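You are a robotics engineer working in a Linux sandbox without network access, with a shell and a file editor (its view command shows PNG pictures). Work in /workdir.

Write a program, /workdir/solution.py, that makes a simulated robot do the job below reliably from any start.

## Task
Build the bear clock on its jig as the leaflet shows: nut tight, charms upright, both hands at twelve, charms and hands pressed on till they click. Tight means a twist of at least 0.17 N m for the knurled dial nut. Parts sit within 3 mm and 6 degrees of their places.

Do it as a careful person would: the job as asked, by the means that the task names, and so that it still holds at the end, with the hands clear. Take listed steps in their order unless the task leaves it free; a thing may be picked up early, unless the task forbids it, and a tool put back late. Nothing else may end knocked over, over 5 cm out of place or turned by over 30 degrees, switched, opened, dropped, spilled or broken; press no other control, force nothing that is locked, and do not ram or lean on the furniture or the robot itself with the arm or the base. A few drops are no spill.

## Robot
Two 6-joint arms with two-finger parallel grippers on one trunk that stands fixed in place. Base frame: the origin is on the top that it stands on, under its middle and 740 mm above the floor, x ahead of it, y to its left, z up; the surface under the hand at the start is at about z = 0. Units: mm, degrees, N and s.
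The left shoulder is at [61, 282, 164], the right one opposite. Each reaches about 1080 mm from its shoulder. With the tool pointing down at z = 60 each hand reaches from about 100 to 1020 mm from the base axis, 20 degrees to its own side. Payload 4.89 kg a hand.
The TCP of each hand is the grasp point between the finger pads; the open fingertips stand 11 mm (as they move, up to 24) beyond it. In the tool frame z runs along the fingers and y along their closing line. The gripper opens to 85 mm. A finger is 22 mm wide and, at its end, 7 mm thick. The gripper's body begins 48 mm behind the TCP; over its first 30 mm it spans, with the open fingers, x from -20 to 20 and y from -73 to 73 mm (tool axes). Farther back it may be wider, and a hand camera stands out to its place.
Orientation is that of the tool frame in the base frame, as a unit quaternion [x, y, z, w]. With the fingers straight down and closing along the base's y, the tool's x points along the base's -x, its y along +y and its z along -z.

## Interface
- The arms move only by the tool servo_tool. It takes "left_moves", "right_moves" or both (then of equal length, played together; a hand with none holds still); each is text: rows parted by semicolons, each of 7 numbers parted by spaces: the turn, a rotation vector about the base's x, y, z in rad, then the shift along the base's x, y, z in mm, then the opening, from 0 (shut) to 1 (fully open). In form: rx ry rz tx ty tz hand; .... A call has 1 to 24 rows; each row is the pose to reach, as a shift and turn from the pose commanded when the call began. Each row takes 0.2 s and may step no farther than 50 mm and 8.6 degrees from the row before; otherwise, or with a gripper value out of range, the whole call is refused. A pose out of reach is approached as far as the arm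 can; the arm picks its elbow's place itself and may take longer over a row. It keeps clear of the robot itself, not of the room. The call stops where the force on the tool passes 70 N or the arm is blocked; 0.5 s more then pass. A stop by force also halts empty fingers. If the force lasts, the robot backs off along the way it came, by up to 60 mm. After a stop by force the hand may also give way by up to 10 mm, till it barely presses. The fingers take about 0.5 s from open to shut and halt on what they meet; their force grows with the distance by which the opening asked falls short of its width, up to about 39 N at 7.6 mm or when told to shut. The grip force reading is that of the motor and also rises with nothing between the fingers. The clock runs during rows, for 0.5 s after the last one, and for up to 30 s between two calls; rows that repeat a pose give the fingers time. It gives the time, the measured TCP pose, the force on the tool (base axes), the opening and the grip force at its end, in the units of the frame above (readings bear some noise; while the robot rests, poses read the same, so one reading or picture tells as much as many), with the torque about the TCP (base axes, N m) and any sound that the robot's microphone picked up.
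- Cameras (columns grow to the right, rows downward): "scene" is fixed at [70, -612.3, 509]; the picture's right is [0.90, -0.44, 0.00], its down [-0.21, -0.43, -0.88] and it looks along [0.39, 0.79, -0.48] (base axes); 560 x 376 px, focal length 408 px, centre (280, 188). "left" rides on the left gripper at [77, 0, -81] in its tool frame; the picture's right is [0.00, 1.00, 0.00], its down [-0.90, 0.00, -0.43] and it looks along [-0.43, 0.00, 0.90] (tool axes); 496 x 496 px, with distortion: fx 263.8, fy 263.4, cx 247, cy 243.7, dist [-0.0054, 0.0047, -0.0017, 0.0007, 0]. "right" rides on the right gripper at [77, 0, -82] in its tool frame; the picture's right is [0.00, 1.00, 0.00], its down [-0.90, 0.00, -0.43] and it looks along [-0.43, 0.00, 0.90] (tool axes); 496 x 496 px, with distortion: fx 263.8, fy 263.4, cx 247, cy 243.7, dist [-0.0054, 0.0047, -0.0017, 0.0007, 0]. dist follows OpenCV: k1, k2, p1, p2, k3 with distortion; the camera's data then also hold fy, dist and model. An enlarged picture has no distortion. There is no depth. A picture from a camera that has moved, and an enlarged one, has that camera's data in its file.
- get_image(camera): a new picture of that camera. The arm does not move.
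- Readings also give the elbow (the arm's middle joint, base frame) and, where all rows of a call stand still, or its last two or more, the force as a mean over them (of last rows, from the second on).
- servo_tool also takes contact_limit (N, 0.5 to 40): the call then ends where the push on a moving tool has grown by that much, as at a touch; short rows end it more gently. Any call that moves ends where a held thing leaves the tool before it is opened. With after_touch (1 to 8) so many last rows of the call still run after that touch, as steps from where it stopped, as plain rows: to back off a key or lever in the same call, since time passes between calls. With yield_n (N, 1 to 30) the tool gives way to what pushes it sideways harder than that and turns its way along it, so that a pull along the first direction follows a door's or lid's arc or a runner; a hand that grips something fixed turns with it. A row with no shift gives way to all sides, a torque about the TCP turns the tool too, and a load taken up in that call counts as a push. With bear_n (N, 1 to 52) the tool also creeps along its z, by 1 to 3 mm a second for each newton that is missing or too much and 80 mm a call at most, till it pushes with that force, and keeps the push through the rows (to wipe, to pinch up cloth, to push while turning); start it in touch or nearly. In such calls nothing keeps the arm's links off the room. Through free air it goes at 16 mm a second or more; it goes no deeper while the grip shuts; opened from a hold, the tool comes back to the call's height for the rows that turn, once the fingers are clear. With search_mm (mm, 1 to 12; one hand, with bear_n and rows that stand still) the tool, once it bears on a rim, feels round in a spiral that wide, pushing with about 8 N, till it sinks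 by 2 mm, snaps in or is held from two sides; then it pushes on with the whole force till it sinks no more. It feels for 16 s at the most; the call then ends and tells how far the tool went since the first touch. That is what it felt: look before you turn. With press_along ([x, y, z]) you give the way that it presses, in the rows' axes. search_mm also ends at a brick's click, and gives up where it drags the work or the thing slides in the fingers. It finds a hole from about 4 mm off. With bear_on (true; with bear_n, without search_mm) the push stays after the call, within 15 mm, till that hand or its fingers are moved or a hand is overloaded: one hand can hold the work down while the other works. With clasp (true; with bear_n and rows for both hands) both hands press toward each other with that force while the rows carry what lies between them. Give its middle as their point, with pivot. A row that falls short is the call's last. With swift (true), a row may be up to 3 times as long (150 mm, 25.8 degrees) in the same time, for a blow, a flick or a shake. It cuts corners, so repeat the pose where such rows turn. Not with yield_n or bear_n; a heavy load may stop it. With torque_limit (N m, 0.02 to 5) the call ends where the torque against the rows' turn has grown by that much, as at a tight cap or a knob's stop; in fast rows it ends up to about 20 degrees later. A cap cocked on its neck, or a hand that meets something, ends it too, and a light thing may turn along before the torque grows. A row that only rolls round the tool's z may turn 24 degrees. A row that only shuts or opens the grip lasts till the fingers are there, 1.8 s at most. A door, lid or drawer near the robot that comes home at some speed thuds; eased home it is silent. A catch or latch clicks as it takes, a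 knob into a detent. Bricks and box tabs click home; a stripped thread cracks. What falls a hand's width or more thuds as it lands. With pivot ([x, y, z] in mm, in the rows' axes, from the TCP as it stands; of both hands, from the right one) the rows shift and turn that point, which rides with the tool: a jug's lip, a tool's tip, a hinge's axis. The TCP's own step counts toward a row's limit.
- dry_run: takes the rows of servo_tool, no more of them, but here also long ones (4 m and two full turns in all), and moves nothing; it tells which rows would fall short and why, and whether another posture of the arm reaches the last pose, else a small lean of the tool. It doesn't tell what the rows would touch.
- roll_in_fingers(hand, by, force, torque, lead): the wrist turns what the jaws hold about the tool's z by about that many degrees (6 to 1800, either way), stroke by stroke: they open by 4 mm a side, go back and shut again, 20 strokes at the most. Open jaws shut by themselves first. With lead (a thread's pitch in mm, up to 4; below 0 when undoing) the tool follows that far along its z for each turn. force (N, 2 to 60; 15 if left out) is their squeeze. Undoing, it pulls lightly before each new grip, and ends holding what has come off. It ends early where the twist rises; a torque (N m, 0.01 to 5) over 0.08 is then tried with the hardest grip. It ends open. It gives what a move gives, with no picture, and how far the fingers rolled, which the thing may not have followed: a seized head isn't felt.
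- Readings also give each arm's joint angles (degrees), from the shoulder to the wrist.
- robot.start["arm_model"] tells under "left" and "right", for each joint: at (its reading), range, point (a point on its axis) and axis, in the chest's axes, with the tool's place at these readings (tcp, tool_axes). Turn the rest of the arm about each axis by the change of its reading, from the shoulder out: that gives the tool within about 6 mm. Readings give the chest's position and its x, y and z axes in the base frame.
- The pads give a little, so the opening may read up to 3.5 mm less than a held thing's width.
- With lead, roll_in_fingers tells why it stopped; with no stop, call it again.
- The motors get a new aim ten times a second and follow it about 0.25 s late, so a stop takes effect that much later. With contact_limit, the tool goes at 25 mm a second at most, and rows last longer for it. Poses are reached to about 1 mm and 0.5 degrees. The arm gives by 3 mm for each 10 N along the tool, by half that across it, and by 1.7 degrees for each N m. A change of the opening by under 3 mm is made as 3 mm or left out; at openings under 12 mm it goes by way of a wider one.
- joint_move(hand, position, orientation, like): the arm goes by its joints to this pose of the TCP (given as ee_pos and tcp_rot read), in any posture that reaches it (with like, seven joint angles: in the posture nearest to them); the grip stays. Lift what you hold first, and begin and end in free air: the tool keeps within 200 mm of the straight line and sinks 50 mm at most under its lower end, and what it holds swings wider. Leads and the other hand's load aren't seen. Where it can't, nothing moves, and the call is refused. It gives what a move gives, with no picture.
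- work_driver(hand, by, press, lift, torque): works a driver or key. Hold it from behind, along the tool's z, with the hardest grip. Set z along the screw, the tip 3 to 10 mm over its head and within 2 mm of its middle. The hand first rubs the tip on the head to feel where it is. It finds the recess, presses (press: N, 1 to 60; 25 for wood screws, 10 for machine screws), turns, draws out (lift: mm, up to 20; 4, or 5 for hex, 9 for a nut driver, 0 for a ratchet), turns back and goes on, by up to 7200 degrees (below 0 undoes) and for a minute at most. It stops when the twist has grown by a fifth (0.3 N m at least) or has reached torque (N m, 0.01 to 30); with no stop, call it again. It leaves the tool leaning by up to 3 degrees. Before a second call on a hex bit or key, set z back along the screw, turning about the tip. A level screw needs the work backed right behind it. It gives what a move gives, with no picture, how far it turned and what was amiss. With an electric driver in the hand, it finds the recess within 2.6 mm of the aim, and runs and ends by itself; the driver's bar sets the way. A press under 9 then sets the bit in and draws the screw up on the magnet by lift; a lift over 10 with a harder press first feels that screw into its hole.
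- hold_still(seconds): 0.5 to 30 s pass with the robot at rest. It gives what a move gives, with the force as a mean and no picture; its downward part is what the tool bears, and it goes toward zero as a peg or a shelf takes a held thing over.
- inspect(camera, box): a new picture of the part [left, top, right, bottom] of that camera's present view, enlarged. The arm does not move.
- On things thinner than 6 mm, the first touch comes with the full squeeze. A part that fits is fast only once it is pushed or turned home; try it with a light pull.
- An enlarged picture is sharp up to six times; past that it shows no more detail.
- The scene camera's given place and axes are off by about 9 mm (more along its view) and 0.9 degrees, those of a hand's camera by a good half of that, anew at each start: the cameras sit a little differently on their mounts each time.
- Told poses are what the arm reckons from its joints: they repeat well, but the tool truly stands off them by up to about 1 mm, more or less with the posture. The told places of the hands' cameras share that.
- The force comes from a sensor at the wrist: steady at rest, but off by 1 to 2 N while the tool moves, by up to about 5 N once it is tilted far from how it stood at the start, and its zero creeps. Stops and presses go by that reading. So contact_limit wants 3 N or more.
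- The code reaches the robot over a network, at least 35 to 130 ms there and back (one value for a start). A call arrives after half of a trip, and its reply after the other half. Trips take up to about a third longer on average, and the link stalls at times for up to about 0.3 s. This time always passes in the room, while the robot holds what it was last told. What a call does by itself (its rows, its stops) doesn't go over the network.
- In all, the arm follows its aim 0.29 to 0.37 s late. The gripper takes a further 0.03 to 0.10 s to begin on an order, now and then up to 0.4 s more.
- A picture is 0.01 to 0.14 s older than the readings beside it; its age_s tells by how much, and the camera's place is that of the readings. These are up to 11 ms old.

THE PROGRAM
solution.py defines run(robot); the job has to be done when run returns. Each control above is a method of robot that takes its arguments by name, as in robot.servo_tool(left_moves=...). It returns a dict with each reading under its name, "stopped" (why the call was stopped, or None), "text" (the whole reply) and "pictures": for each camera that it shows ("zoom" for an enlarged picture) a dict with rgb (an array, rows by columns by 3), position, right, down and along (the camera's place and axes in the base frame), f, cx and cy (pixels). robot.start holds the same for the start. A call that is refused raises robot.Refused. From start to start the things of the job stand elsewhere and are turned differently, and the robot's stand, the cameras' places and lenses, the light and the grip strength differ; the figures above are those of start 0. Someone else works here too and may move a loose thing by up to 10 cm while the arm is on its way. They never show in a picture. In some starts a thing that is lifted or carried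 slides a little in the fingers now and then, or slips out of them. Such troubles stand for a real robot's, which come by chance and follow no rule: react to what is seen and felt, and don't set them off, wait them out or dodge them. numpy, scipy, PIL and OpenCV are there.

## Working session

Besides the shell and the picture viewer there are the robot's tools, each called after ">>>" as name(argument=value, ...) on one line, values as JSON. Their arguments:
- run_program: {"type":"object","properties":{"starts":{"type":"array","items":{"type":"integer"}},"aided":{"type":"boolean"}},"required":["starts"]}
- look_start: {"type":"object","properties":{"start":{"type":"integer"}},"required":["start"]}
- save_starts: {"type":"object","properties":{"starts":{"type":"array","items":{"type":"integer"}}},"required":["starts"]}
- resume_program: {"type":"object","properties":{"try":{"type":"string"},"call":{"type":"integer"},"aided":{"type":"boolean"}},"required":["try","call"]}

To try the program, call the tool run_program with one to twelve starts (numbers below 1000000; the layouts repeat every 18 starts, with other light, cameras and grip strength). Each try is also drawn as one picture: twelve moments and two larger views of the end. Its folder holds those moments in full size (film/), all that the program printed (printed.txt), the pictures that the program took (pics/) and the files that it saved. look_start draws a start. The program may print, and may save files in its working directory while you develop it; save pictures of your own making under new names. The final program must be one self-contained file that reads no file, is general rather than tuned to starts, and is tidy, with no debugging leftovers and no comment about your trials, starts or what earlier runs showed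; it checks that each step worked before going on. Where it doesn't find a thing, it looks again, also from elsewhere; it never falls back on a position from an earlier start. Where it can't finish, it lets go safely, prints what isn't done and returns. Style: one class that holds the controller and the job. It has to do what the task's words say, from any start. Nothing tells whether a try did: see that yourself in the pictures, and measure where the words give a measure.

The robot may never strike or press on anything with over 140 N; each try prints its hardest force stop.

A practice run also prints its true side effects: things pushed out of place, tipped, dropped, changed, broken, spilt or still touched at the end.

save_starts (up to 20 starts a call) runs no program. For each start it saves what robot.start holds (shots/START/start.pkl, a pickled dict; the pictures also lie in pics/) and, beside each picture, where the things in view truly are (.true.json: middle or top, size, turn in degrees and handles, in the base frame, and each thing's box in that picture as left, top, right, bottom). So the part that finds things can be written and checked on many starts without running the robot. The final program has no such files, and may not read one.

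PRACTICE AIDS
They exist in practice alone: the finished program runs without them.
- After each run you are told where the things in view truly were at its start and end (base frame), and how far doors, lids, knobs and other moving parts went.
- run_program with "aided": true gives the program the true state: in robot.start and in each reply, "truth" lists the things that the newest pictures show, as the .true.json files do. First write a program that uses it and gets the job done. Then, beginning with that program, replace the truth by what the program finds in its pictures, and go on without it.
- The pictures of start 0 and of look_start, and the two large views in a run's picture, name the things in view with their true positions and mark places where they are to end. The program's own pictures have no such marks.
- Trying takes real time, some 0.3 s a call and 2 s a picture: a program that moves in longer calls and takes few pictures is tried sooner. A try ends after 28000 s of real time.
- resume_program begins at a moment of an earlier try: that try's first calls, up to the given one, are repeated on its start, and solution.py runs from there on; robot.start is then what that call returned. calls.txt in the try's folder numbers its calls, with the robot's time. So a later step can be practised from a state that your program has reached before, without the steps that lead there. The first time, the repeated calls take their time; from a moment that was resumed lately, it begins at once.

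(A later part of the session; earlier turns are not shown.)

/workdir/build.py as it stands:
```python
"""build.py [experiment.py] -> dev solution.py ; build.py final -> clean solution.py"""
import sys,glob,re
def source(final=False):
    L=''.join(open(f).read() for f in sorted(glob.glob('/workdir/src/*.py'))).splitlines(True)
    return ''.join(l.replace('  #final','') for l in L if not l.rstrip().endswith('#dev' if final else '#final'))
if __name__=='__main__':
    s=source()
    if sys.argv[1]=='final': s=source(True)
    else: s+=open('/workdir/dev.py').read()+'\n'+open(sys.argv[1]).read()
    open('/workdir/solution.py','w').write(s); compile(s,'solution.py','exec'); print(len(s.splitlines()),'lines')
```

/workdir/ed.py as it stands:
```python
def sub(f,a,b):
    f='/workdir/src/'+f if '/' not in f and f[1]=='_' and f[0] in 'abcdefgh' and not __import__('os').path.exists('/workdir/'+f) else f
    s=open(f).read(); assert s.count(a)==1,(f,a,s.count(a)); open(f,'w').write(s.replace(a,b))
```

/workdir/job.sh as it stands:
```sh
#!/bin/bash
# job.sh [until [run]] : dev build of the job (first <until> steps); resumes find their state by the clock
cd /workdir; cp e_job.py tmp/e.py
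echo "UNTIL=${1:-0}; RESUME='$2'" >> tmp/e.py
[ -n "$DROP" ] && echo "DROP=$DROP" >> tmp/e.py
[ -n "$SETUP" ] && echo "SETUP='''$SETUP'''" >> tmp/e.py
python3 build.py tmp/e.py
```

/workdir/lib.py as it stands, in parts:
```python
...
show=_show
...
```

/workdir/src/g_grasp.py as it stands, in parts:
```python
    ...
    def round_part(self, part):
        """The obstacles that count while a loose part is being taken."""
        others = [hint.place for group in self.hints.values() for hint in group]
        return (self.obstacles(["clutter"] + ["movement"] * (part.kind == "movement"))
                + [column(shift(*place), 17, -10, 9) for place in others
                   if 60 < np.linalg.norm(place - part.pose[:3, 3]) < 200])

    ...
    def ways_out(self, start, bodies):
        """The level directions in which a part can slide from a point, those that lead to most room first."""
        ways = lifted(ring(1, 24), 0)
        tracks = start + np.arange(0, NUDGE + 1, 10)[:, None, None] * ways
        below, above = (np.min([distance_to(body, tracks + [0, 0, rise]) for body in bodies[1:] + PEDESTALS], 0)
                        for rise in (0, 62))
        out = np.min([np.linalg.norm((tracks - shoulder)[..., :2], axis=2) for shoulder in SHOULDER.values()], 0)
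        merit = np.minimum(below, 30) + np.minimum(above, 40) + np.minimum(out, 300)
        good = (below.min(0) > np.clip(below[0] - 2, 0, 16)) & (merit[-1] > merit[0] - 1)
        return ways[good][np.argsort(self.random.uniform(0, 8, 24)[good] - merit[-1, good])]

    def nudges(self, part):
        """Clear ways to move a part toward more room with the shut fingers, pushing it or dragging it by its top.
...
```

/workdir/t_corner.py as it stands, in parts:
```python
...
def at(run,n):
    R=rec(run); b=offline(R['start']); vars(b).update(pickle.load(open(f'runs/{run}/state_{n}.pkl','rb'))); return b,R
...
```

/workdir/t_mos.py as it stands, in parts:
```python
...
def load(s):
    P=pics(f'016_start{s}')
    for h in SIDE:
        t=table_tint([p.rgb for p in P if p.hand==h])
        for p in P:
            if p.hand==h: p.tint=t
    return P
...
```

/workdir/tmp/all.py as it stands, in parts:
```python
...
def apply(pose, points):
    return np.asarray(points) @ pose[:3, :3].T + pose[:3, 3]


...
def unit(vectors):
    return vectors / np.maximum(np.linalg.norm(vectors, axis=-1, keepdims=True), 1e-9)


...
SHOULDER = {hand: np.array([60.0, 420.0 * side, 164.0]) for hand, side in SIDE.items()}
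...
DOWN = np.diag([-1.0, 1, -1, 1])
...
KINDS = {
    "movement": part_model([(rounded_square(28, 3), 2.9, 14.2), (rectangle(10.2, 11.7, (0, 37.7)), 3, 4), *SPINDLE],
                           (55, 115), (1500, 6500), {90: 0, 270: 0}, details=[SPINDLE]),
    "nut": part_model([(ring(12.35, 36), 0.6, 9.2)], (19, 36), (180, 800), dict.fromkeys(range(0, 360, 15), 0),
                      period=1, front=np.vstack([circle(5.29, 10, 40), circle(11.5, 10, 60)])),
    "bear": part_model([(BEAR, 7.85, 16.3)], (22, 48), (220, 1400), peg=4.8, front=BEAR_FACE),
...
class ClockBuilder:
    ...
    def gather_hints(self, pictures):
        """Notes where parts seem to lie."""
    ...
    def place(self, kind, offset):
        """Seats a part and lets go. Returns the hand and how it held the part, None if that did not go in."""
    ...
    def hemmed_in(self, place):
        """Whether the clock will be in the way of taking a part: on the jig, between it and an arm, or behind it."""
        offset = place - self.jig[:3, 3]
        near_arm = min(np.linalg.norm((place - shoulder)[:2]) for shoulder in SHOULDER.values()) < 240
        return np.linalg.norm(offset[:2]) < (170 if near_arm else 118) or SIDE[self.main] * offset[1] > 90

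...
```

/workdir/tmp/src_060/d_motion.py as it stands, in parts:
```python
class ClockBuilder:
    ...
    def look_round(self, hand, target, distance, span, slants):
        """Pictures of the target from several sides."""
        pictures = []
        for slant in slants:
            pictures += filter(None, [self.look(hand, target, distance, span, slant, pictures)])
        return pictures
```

```bash
cd /workdir && grep -n "def mount_dial" -A50 src/i_dial.py; sed -n 1,130p src/f_parts.py
```

```text
154:    def mount_dial(self):
155-        self.make_room()
156-        origin, seat = self.dial[:3, 3], self.sight_spindle()
157-        for _ in range(9):
158-            self.relocate_dial()
159-            distance, angle = apart(self.dial, seat)
160-            if distance < 3 and angle < 4:
161-                self.dial = planar(*self.dial[:2, 3], DIAL_TOP, yaw_of(self.dial))
162-                self.gather_hints(self.look_round(self.main, [*origin[:2], 20], 420, 520, (25, 25)))
163-                return self.make_room()
164-            for goal, grip, hand in self.dial_grips(seat):
165-                self.set_opening(hand, grip.opening)
166-                tool = self.dial @ grip.pose
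167-                if self.travel(hand, tool @ shift(z=-STANDOFF)) and self.attainable(hand, [tool]):
168-                    way = self.take_dial(hand, grip)
169-                    if way:
170-                        self.seat_dial(hand, grip, goal, way)
171-                    break
172-        raise RuntimeError("the dial does not go on to the movement")

    # ------------------------------------------------------------------------ finding parts

    def landing(self, picture, pixel, kind):
        """Where a part seen at the pixel would lie, or None if the line of sight meets no place for one."""
        line = on_plane(picture, pixel, np.arange(min(280, picture.camera[2, 3]), -3, -2)[:, None])
        first = {name: min(np.argmax(np.r_[distance_to(body, line) < 0, True]) for body in group)
                 for name, group in self.room.items() if name not in ("clutter", "unexplored", "movement") and group}
        support = min(first, key=first.get)
        place = line[max(0, first[support] - 6)]
        taken = [((self.dial @ offset)[:3, 3], 19 if name == kind else 10 * (kind not in POINTERS))
                 for name, offset in self.mounted]
        if support == "dial":
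            taken += [(spot, 19) for spot in apply(self.dial, lifted(EARS * 1.05, 10))]
        off_bench = PEDESTALS + self.room["unexplored"][::3] * ("leaflet" in self.room)
        if (support in ("leaflet", "mast", "walls") or place[0] < -30
                or any(np.linalg.norm((place - spot)[:2]) < radius for spot, radius in taken)
                or any(distance_to(body, place) < 0 for body in off_bench)):
            return None
        return place

    def sightings(self, picture, kind):
        """The patches in a picture that may be parts of the kind, each with its place."""
        found, model = [], KINDS[kind]
        depth = np.linalg.norm(on_plane(picture, [PICTURE / 2] * 2, 10) - picture.camera[:3, 3])
        for outline in blobs(picture, kind, depth):
            middle, sides, _ = cv2.minAreaRect(outline)
            place = self.landing(picture, middle, kind)
            if place is not None:
                sight = place - picture.camera[:3, 3]
                scale = sight @ picture.camera[:3, 2] / picture.focal
                area = cv2.contourArea(outline) * scale ** 2 * (unit(sight) @ picture.camera[:3, 2])
                if model.length[0] < max(sides) * scale < model.length[1] and model.area[0] < area < model.area[1]:
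                    found.append(Record(place=place, outline=outline))
        return found

    def gather_hints(self, pictures):
        """Notes where parts seem to lie."""
        for picture, kind in product(pictures, self.hints):
            for seen in self.sightings(picture, kind):
                known = [hint for hint in self.hints[kind] if np.linalg.norm((hint.place - seen.place)[:2]) < 25]
                if known:
                    known[0].votes += 1
                else:
                    self.hints[kind].append(Record(place=seen.place, votes=1))
        self.room["movement"] = [column(shift(*hint.place[:2]), 52, 0, 56) for hint in self.hints.get("movement", ())]

    def forget(self, kind, place):
        self.hints[kind] = [hint for hint in self.hints[kind] if np.linalg.norm((hint.place - place)[:2]) > 25]

    def floating(self, kind, pose):
        """How far a part in this pose is above its support. A peg may stick in a hole of a board."""
        bodies = self.obstacles(IMAGINED + ("leaflet",))
        whole, without_peg = (min(distance_to(body, apply(pose, points)).min() for body in bodies)
                              for points in (KINDS[kind].hull, KINDS[kind].corners))
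        boards = [(self.dial, DIAL_HOLES)] + [(self.rack, RACK_HOLES)] * (self.rack is not None)
        at_hole = any(np.linalg.norm(holes[:, :2] - (inverse(board) @ pose)[:2, 3], axis=1).min() < 5
                      for board, holes in boards)
        return min(whole, without_peg - 0.35, key=abs) if tilt_of(pose) < 12 and at_hole else whole

    def unrest(self, kind, pose):
        return max(0.0, abs(self.floating(kind, pose)) - 1.5)

    def recognise(self, kind, pictures, views, near):
        """The pose of the part whose patches the views show, and a merit up to 1."""
        poses, misses = guess_poses(views, kind, near)
        likely = np.argsort(misses + 0.15 * (1 - poses[:, 2, 2]))[:120]
        likely = likely[np.argsort([misses[index] + 0.06 * self.unrest(kind, poses[index]) for index in likely])]
        upright = np.argsort(misses + 100 * (poses[:, 2, 2] < 0.99))[:4 if KINDS[kind].period > 1 else 1]
        tried, best = [], (None, 0.0)
        for guess in poses[np.r_[upright, likely]]:
            if len(tried) < 16 and best[1] < 0.75 and all(apart(guess, other)[1] > 20 for other in tried):
                pose, merit = fit_part(pictures, kind, guess, (50, 50, 50, 8, 8, 40), by_colour=True)
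                if kind in CHARMS:
                    pose = max(pose, pose @ CHARM_FLIP, key=partial(peg_seen, pictures, kind))
                merit -= 0.03 * self.unrest(kind, pose) + 0.1 * (tilt_of(pose) > 110 and kind not in CHARMS)
                tried.append(guess)
                best = max(best, (pose, merit), key=lambda found: found[1])
        self.tried = len(tried)  #dev
        if best[1] > 0.3 and tilt_of(best[0]) < 6:
            level = fit_part(pictures, kind, planar(*best[0][:3, 3], yaw_of(best[0])), (3, 3, 3, 0.01, 0.01, 5))
            return level if level[1] > best[1] - 0.08 else best
        return best

    def examine(self, hand, kind, place):
        """Looks closely at a place from up to three sides. Returns the part there, or None, and the number of looks."""
        pictures, views = [], []
        for slant in (32, 32, 20):
            picture = self.look(hand, place, 160 + KINDS[kind].length[1], 90 + KINDS[kind].length[1], slant, pictures)
            if picture is None:
                break
            pictures.append(picture)
            seen = sorted(self.sightings(picture, kind), key=lambda patch: np.linalg.norm(patch.place - place))
            if seen and np.linalg.norm(seen[0].place - place) < (25 if views else 50):
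                views.append((picture, seen[0].outline))
                place = seen[0].place
            if len(pictures) > 1:
                pose, merit = self.recognise(kind, pictures, views, place) if views else (None, 0.0)
                self.note("examined", kind, place, len(views), merit, pose is not None and (_show(pose), round(self.floating(kind, pose), 1)))  #dev
                if merit > (0.6 if len(pictures) == 2 else 0.45):
                    if kind == "nut" and pose[:3, 2] @ self.nut_face < 0:
                        pose = pose @ NUT_FLIP
                    if kind == "movement":
                        pose = best_quarter(pictures, pose, HANGER_EDGES)
                    gap = self.floating(kind, pose)
                    return Record(kind=kind, pose=shift(z=-gap * (gap < 2.5)) @ pose, pictures=pictures), len(pictures)
                if merit < 0.2:
                    break
        if pictures:
            self.gather_hints([self.photograph(hand, place, 480)])
        return None, len(pictures)

    def awkwardness(self, hand, place):
        """A cost for working at a place with a hand: close to its base, far out, or after a change of arms."""
        distance = np.linalg.norm((place - SHOULDER[hand])[..., :2], axis=-1)
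        return 5 * ramp(distance, 270, 170) + 4 * ramp(distance, 850, 920) + 1.5 * (hand != self.active)

    def identify(self, kind, hint):
        """The part that a hint points to, or None; the hint is used up."""
        self.forget(kind, hint.place)
        for hand in sorted(self.calibrated, key=lambda hand: self.awkwardness(hand, hint.place)):
            part, looks = self.examine(hand, kind, hint.place)
            if part:
                self.forget(kind, part.pose[:3, 3])
                part.relayed = hint.votes >= RELAYED
            if part or looks > 1:
                return part
        return None

    def locate(self, kind):
```

```bash
cd /workdir && cp src/g_grasp.py tmp/g_grasp_drag.py && cp tmp/src_060/g_grasp.py src/g_grasp.py && cat t_corner2.py; grep -n "def look_round" -A22 src/*.py; grep -n "def overview" -A22 src/*.py; grep -n "def survey" -A50 src/e_survey.py; grep -n "def sight_spindle" -A22 src/i_dial.py
```

```text
from t_corner import *
b,R=at('061_start197',509); b.note=lambda *a:None
for f in ('tmp/pose402.pkl','tmp/pose512.pkl'):
    pose=pickle.load(open(f,'rb')); part=Record(kind='heart',pose=pose,pictures=[],relayed=False); t=time.time()
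    print(apply(pose,KINDS['heart'].hull)[:,2].max())
    for _,(h,s,drag) in zip(range(8),b.nudges(part)):
        print(h,drag,show(s[1]@DOWN),s[1][:3,2].round(2),s[1][:3,1].round(2),(s[2]-s[1])[:3,3].round(),'%.1fs'%(time.time()-t))
    print()
src/d_motion.py:283:    def look_round(self, hand, target, distance, span, slants):
src/d_motion.py-284-        """Pictures of the target from several sides."""
src/d_motion.py-285-        pictures = []
src/d_motion.py-286-        for slant in slants:
src/d_motion.py-287-            pictures += filter(None, [self.look(hand, target, distance, span, slant, pictures)])
src/d_motion.py-288-        return pictures
src/e_survey.py:43:    def overview(self, slant):
src/e_survey.py-44-        """Pictures that cover the bench round the jig."""
src/e_survey.py-45-        side, middle = SIDE[self.main], self.jig[1, 3]
src/e_survey.py-46-        return [picture for x, y in ((180, 220), (490, 220), (490, -80), (490, -380), (180, -380), (180, -80))
src/e_survey.py-47-                for picture in self.look_round(self.main, [x, middle + side * y, 0], 520, 560, [slant])]
src/e_survey.py-48-
src/e_survey.py-49-    def find_dial(self, pictures):
src/e_survey.py-50-        """The pose of the loose dial's face, or None."""
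src/e_survey.py-51-        found = [search(pictures, pale_wood, DIAL_PLAN, DIAL_EDGES, height, range(0, 360, 6), loose=True)
src/e_survey.py-52-                 for height in (69, 40, 9)]
src/e_survey.py-53-        merit, pose = max(found, key=lambda one: one[0])
src/e_survey.py-54-        self.note("dial", [round(m, 2) for m, _ in found], _show(pose))  #dev
src/e_survey.py-55-        return pose if merit > 1.0 else None
src/e_survey.py-56-
src/e_survey.py-57-    def find_block(self, pictures):
src/e_survey.py-58-        """Looks for the block that is meant to bear the loose dial, when the dial is not on it."""
src/e_survey.py-59-        found = [search(pictures, dark_wood, BLOCK_PLAN, BLOCK_EDGES, 60, [yaw], [(self.jig, 130), (self.dial, 60)])
src/e_survey.py-60-                 for yaw in range(0, 90, 10)]
src/e_survey.py-61-        merit, pose = max(found, key=lambda one: one[0])
src/e_survey.py-62-        self.note("block", merit, _show(pose))  #dev
src/e_survey.py-63-        if merit > 0.7:
src/e_survey.py-64-            self.block_known, self.room["block"] = True, [solid(pose, 50, 50, 0, 60)]
src/e_survey.py-65-
66:    def survey(self):
67-        """Finds the jig and maps what stands round it."""
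68-        self.find_jig()
69-        side, (x, y) = SIDE[self.main], self.jig[:2, 3]
70-        self.room["walls"] = walls(x + 495, y - 640, y + 640)
71-        pictures = self.overview(22)
72-        score, leaflet = match_plan(pictures, paper, LEAFLET_PLAN, 0, range(-130, -49, 2))
73-        self.note("leaflet", score, _show(leaflet))  #dev
74-        self.dial = self.find_dial(pictures)
75-        if self.dial is None:
76-            pictures += self.overview(8)
77-            self.dial = self.find_dial(pictures)
78-        if self.dial is None:
79-            raise RuntimeError("the dial is nowhere to be seen")
80-        self.room["dial"] = dial_solids(self.dial)
81-        self.room["block"] = [column(shift(*self.dial[:2, 3]), 75, 0, self.dial[2, 3] - 9)]
82-        self.block_known = tilt_of(self.dial) < 5 and self.dial[2, 3] > 60
83-        if not self.block_known:
84-            self.find_block(pictures)
85-        merit, rack = search(pictures, board_wood, RACK_PLAN, RACK_EDGES, RACK_TOP, range(0, 180, 3),
86-                             [(self.jig, 150), (self.dial, 130), (shift(x, y - side * 900), 350)])
87-        self.note("rack", merit, _show(rack))  #dev
88-        if merit > 1.0:
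89-            self.rack, self.room["rack"] = rack, [solid(rack, 112, 84, 0, RACK_TOP)]
90-        if score > 0.45:
91-            right, left = sorted((y - side * 650, y + side * 520))
92-            self.room["leaflet"] = leaflet_solids(leaflet)
93-            self.room["unexplored"] = unexplored(-3000, right) + unexplored(left, 3000)
94-        self.bench = pictures
95-        self.gather_hints(pictures)
96-        for pose, edges in ((self.jig, JIG_EDGES), (self.rack, RACK_EDGES)):
97-            if (len(self.calibrated) < 2 and pose is not None
98-                    and np.linalg.norm(pose[:3, 3] - SHOULDER[OTHER[self.main]]) < 1050):
99-                self.calibrate(OTHER[self.main], pose, edges)
22:    def sight_spindle(self):
23-        """The dial's seat, from how the movement lies in its nest."""
24-        nest = self.jig @ shift(z=NEST_FLOOR)
25-        pictures = self.look_round(self.main, apply(nest, [0, 0, 20]), 240, 170, (28, 28))
26-        pose, merit = fit_part(pictures, "movement", nest, (2, 2, 1, 0.02, 0.02, 2))
27-        self.note("spindle", merit, _show(inverse(nest) @ pose))  #dev
28-        if merit < 0.35:
29-            raise RuntimeError("the movement is no longer in its nest")
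30-        return planar(*pose[:2, 3], DIAL_TOP, yaw_of(pose))
31-
32-    def lifting_way(self, grip, tool):
33-        """Tool poses that take the gripped dial into the air."""
34-        if not grip.hinged:
35-            return [shift(z=rise) @ tool for rise in np.linspace(6, max(60, 150 - self.dial[2, 3]), 14)]
36-        ear = self.dial @ grip.ear
37-        upright = planar(*ear[:3, 3], yaw_of(ear))
38-        way = [between(ear, upright, min(1, index / 8)) for index in range(len(RAISING))]
39-        way = [shift(*upright[:3, :3] @ (step * [1 - grip.drag, 1, 1])) @ pose @ inverse(ear) @ tool
40-               for pose, step in zip(way, RAISING)]
41-        return way + [shift(z=rise) @ way[-1] for rise in range(10, 107, 16)]
42-
43-    def dial_grips(self, seat):
44-        """The ways in which the dial can be taken and seated, the best first: (seat, grip, hand).
```

```bash
cd /workdir && python3 - <<'E'
from ed import sub
sub('/workdir/src/e_survey.py','''        self.gather_hints(pictures)
        for pose, edges in''','''        gap = self.jig[:3, 3] + 135 * unit((SHOULDER[self.main] - self.jig[:3, 3]) * [1, 1, 0])
        self.gather_hints(pictures + self.look_round(self.main, gap, 360, 420, [25]))
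        self.note("hemmed", [(k, h.place.round(), h.votes) for k in self.hints for h in self.hints[k] if self.hemmed_in(h.place)])  #dev
        for pose, edges in''')
sub('/workdir/src/g_grasp.py','''        good = (below.min(0) > np.clip(below[0] - 2, 0, 16)) & (merit[-1] > merit[0] - 1)
        return ways[good]''','''        good = below.min(0) > np.clip(below[0] - 2, 0, 16)
        good &= merit[-1] > (merit[0] + merit[-1, good].max(initial=merit[0, 0])) / 2 - 1
        return ways[good]''')
E
cat t_corner.py | head -30
cat > t_corner4.py <<'E'
from t_corner import *
import inspect
b,R=at('061_start197',509); b.note=lambda *a:None
for f in ('tmp/pose402.pkl','tmp/pose512.pkl'):
    pose=pickle.load(open(f,'rb')); part=Record(kind='heart',pose=pose,pictures=[],relayed=False); t=time.time()
    hull=apply(pose,KINDS['heart'].hull); mid=apply(pose,KINDS['heart'].middle)*[1,1,0]
    print(b.ways_out(mid+[0,0,hull[:,2].min()+3],b.round_part(part)).round(2).tolist())
    for _,(h,s) in zip(range(8),b.nudges(part)):
        print(h,show(s[1]@DOWN),s[1][:3,2].round(2),s[1][:3,1].round(2),(s[2]-s[1])[:3,3].round(),'%.1fs'%(time.time()-t))
    print()
E
./job.sh; python3 t_corner4.py; grep -n "def look(" -A40 src/d_motion.py
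```

```text
from lib import *
def at(run,n):
    R=rec(run); b=offline(R['start']); vars(b).update(pickle.load(open(f'runs/{run}/state_{n}.pkl','rb'))); return b,R
if __name__=='__main__':
  b,R=at('061_start197',509)
  b.note=lambda *a:None
  import re
  # poses from the log
  L=[l for l in open('runs/061_start197/log.txt') if 'NO GRIP' in l][:2]; print(L)
  P=bycall('061_start197')
  for calls,place in (((402,405),[181.45,335.78,11]),((512,515,518),[180.97,362.25,11.8])):
    pics_=[P[c] for c in P if calls[0]-1<=c<=calls[-1]]
    views=[]
    for p in pics_:
        s=sorted(b.sightings(p,'heart'),key=lambda x:np.linalg.norm(x.place-place))
        if s: views.append((p,s[0].outline))
    pose,m=b.recognise('heart',pics_,views,np.array(place)); pose=shift(z=-b.floating('heart',pose))@pose
    print(len(pics_),m,pose[:3,3].round(1),pose[:3,2].round(2))
    part=Record(kind='heart',pose=pose,pictures=pics_,relayed=False); seat=b.dial@shift(*hour_mark(7),-7.5)
    grips=[g for g in KINDS['heart'].grips if (pose@g.pose)[2,2]<-0.3]
    allg=[g for g in KINDS['heart'].grips if g.plain]
    for roll in (14,26,38,50):
        t=time.time()
        rolled=[askew(g,s*roll) for g in allg for s in (1,-1)]; rolled=[g for g in rolled if (pose@g.approach)[2,2]<-0.15]
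        c=list(b.clear_grips(part,seat,rolled))
        print(roll,len(rolled),len(c),[(h,(pose@g.approach)[:3,2].round(2).tolist(),g.pitch) for h,g,_ in c[:3]],'%.1fs'%(time.time()-t))
    pickle.dump(pose,open('tmp/pose%d.pkl'%calls[0],'wb'))
2282 lines
[[-0.5, -0.87, 0.0], [-0.26, -0.97, 0.0], [-0.0, -1.0, 0.0], [-0.71, -0.71, 0.0], [-0.87, -0.5, 0.0]]

[[-0.26, -0.97, 0.0], [-0.5, -0.87, 0.0], [-0.0, -1.0, 0.0], [-0.71, -0.71, 0.0]]

275:    def look(self, hand, target, distance, span, slant=25, unlike=()):
276-        """Moves the hand to see the target and returns a picture, or None where it cannot."""
277-        target = np.array(target, float)
278-        for _, pose in zip(range(3), self.viewpoints(hand, target, distance, span, slant, unlike)):
279-            if self.travel(hand, pose):
280-                return self.photograph(hand, target, span)
281-        return None
282-
283-    def look_round(self, hand, target, distance, span, slants):
284-        """Pictures of the target from several sides."""
285-        pictures = []
286-        for slant in slants:
287-            pictures += filter(None, [self.look(hand, target, distance, span, slant, pictures)])
288-        return pictures
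```

```bash
cd /workdir && unset SETUP; ./job.sh; tail -3 solution.py; awk 'length>120 && !/#dev/ {print FILENAME": "FNR}' src/*.py
```

```text
2282 lines
    b.follow=follow
SETUP=''; DROP=None; RESUME=None; UNTIL=0; FLIP=0
UNTIL=0; RESUME=''
```

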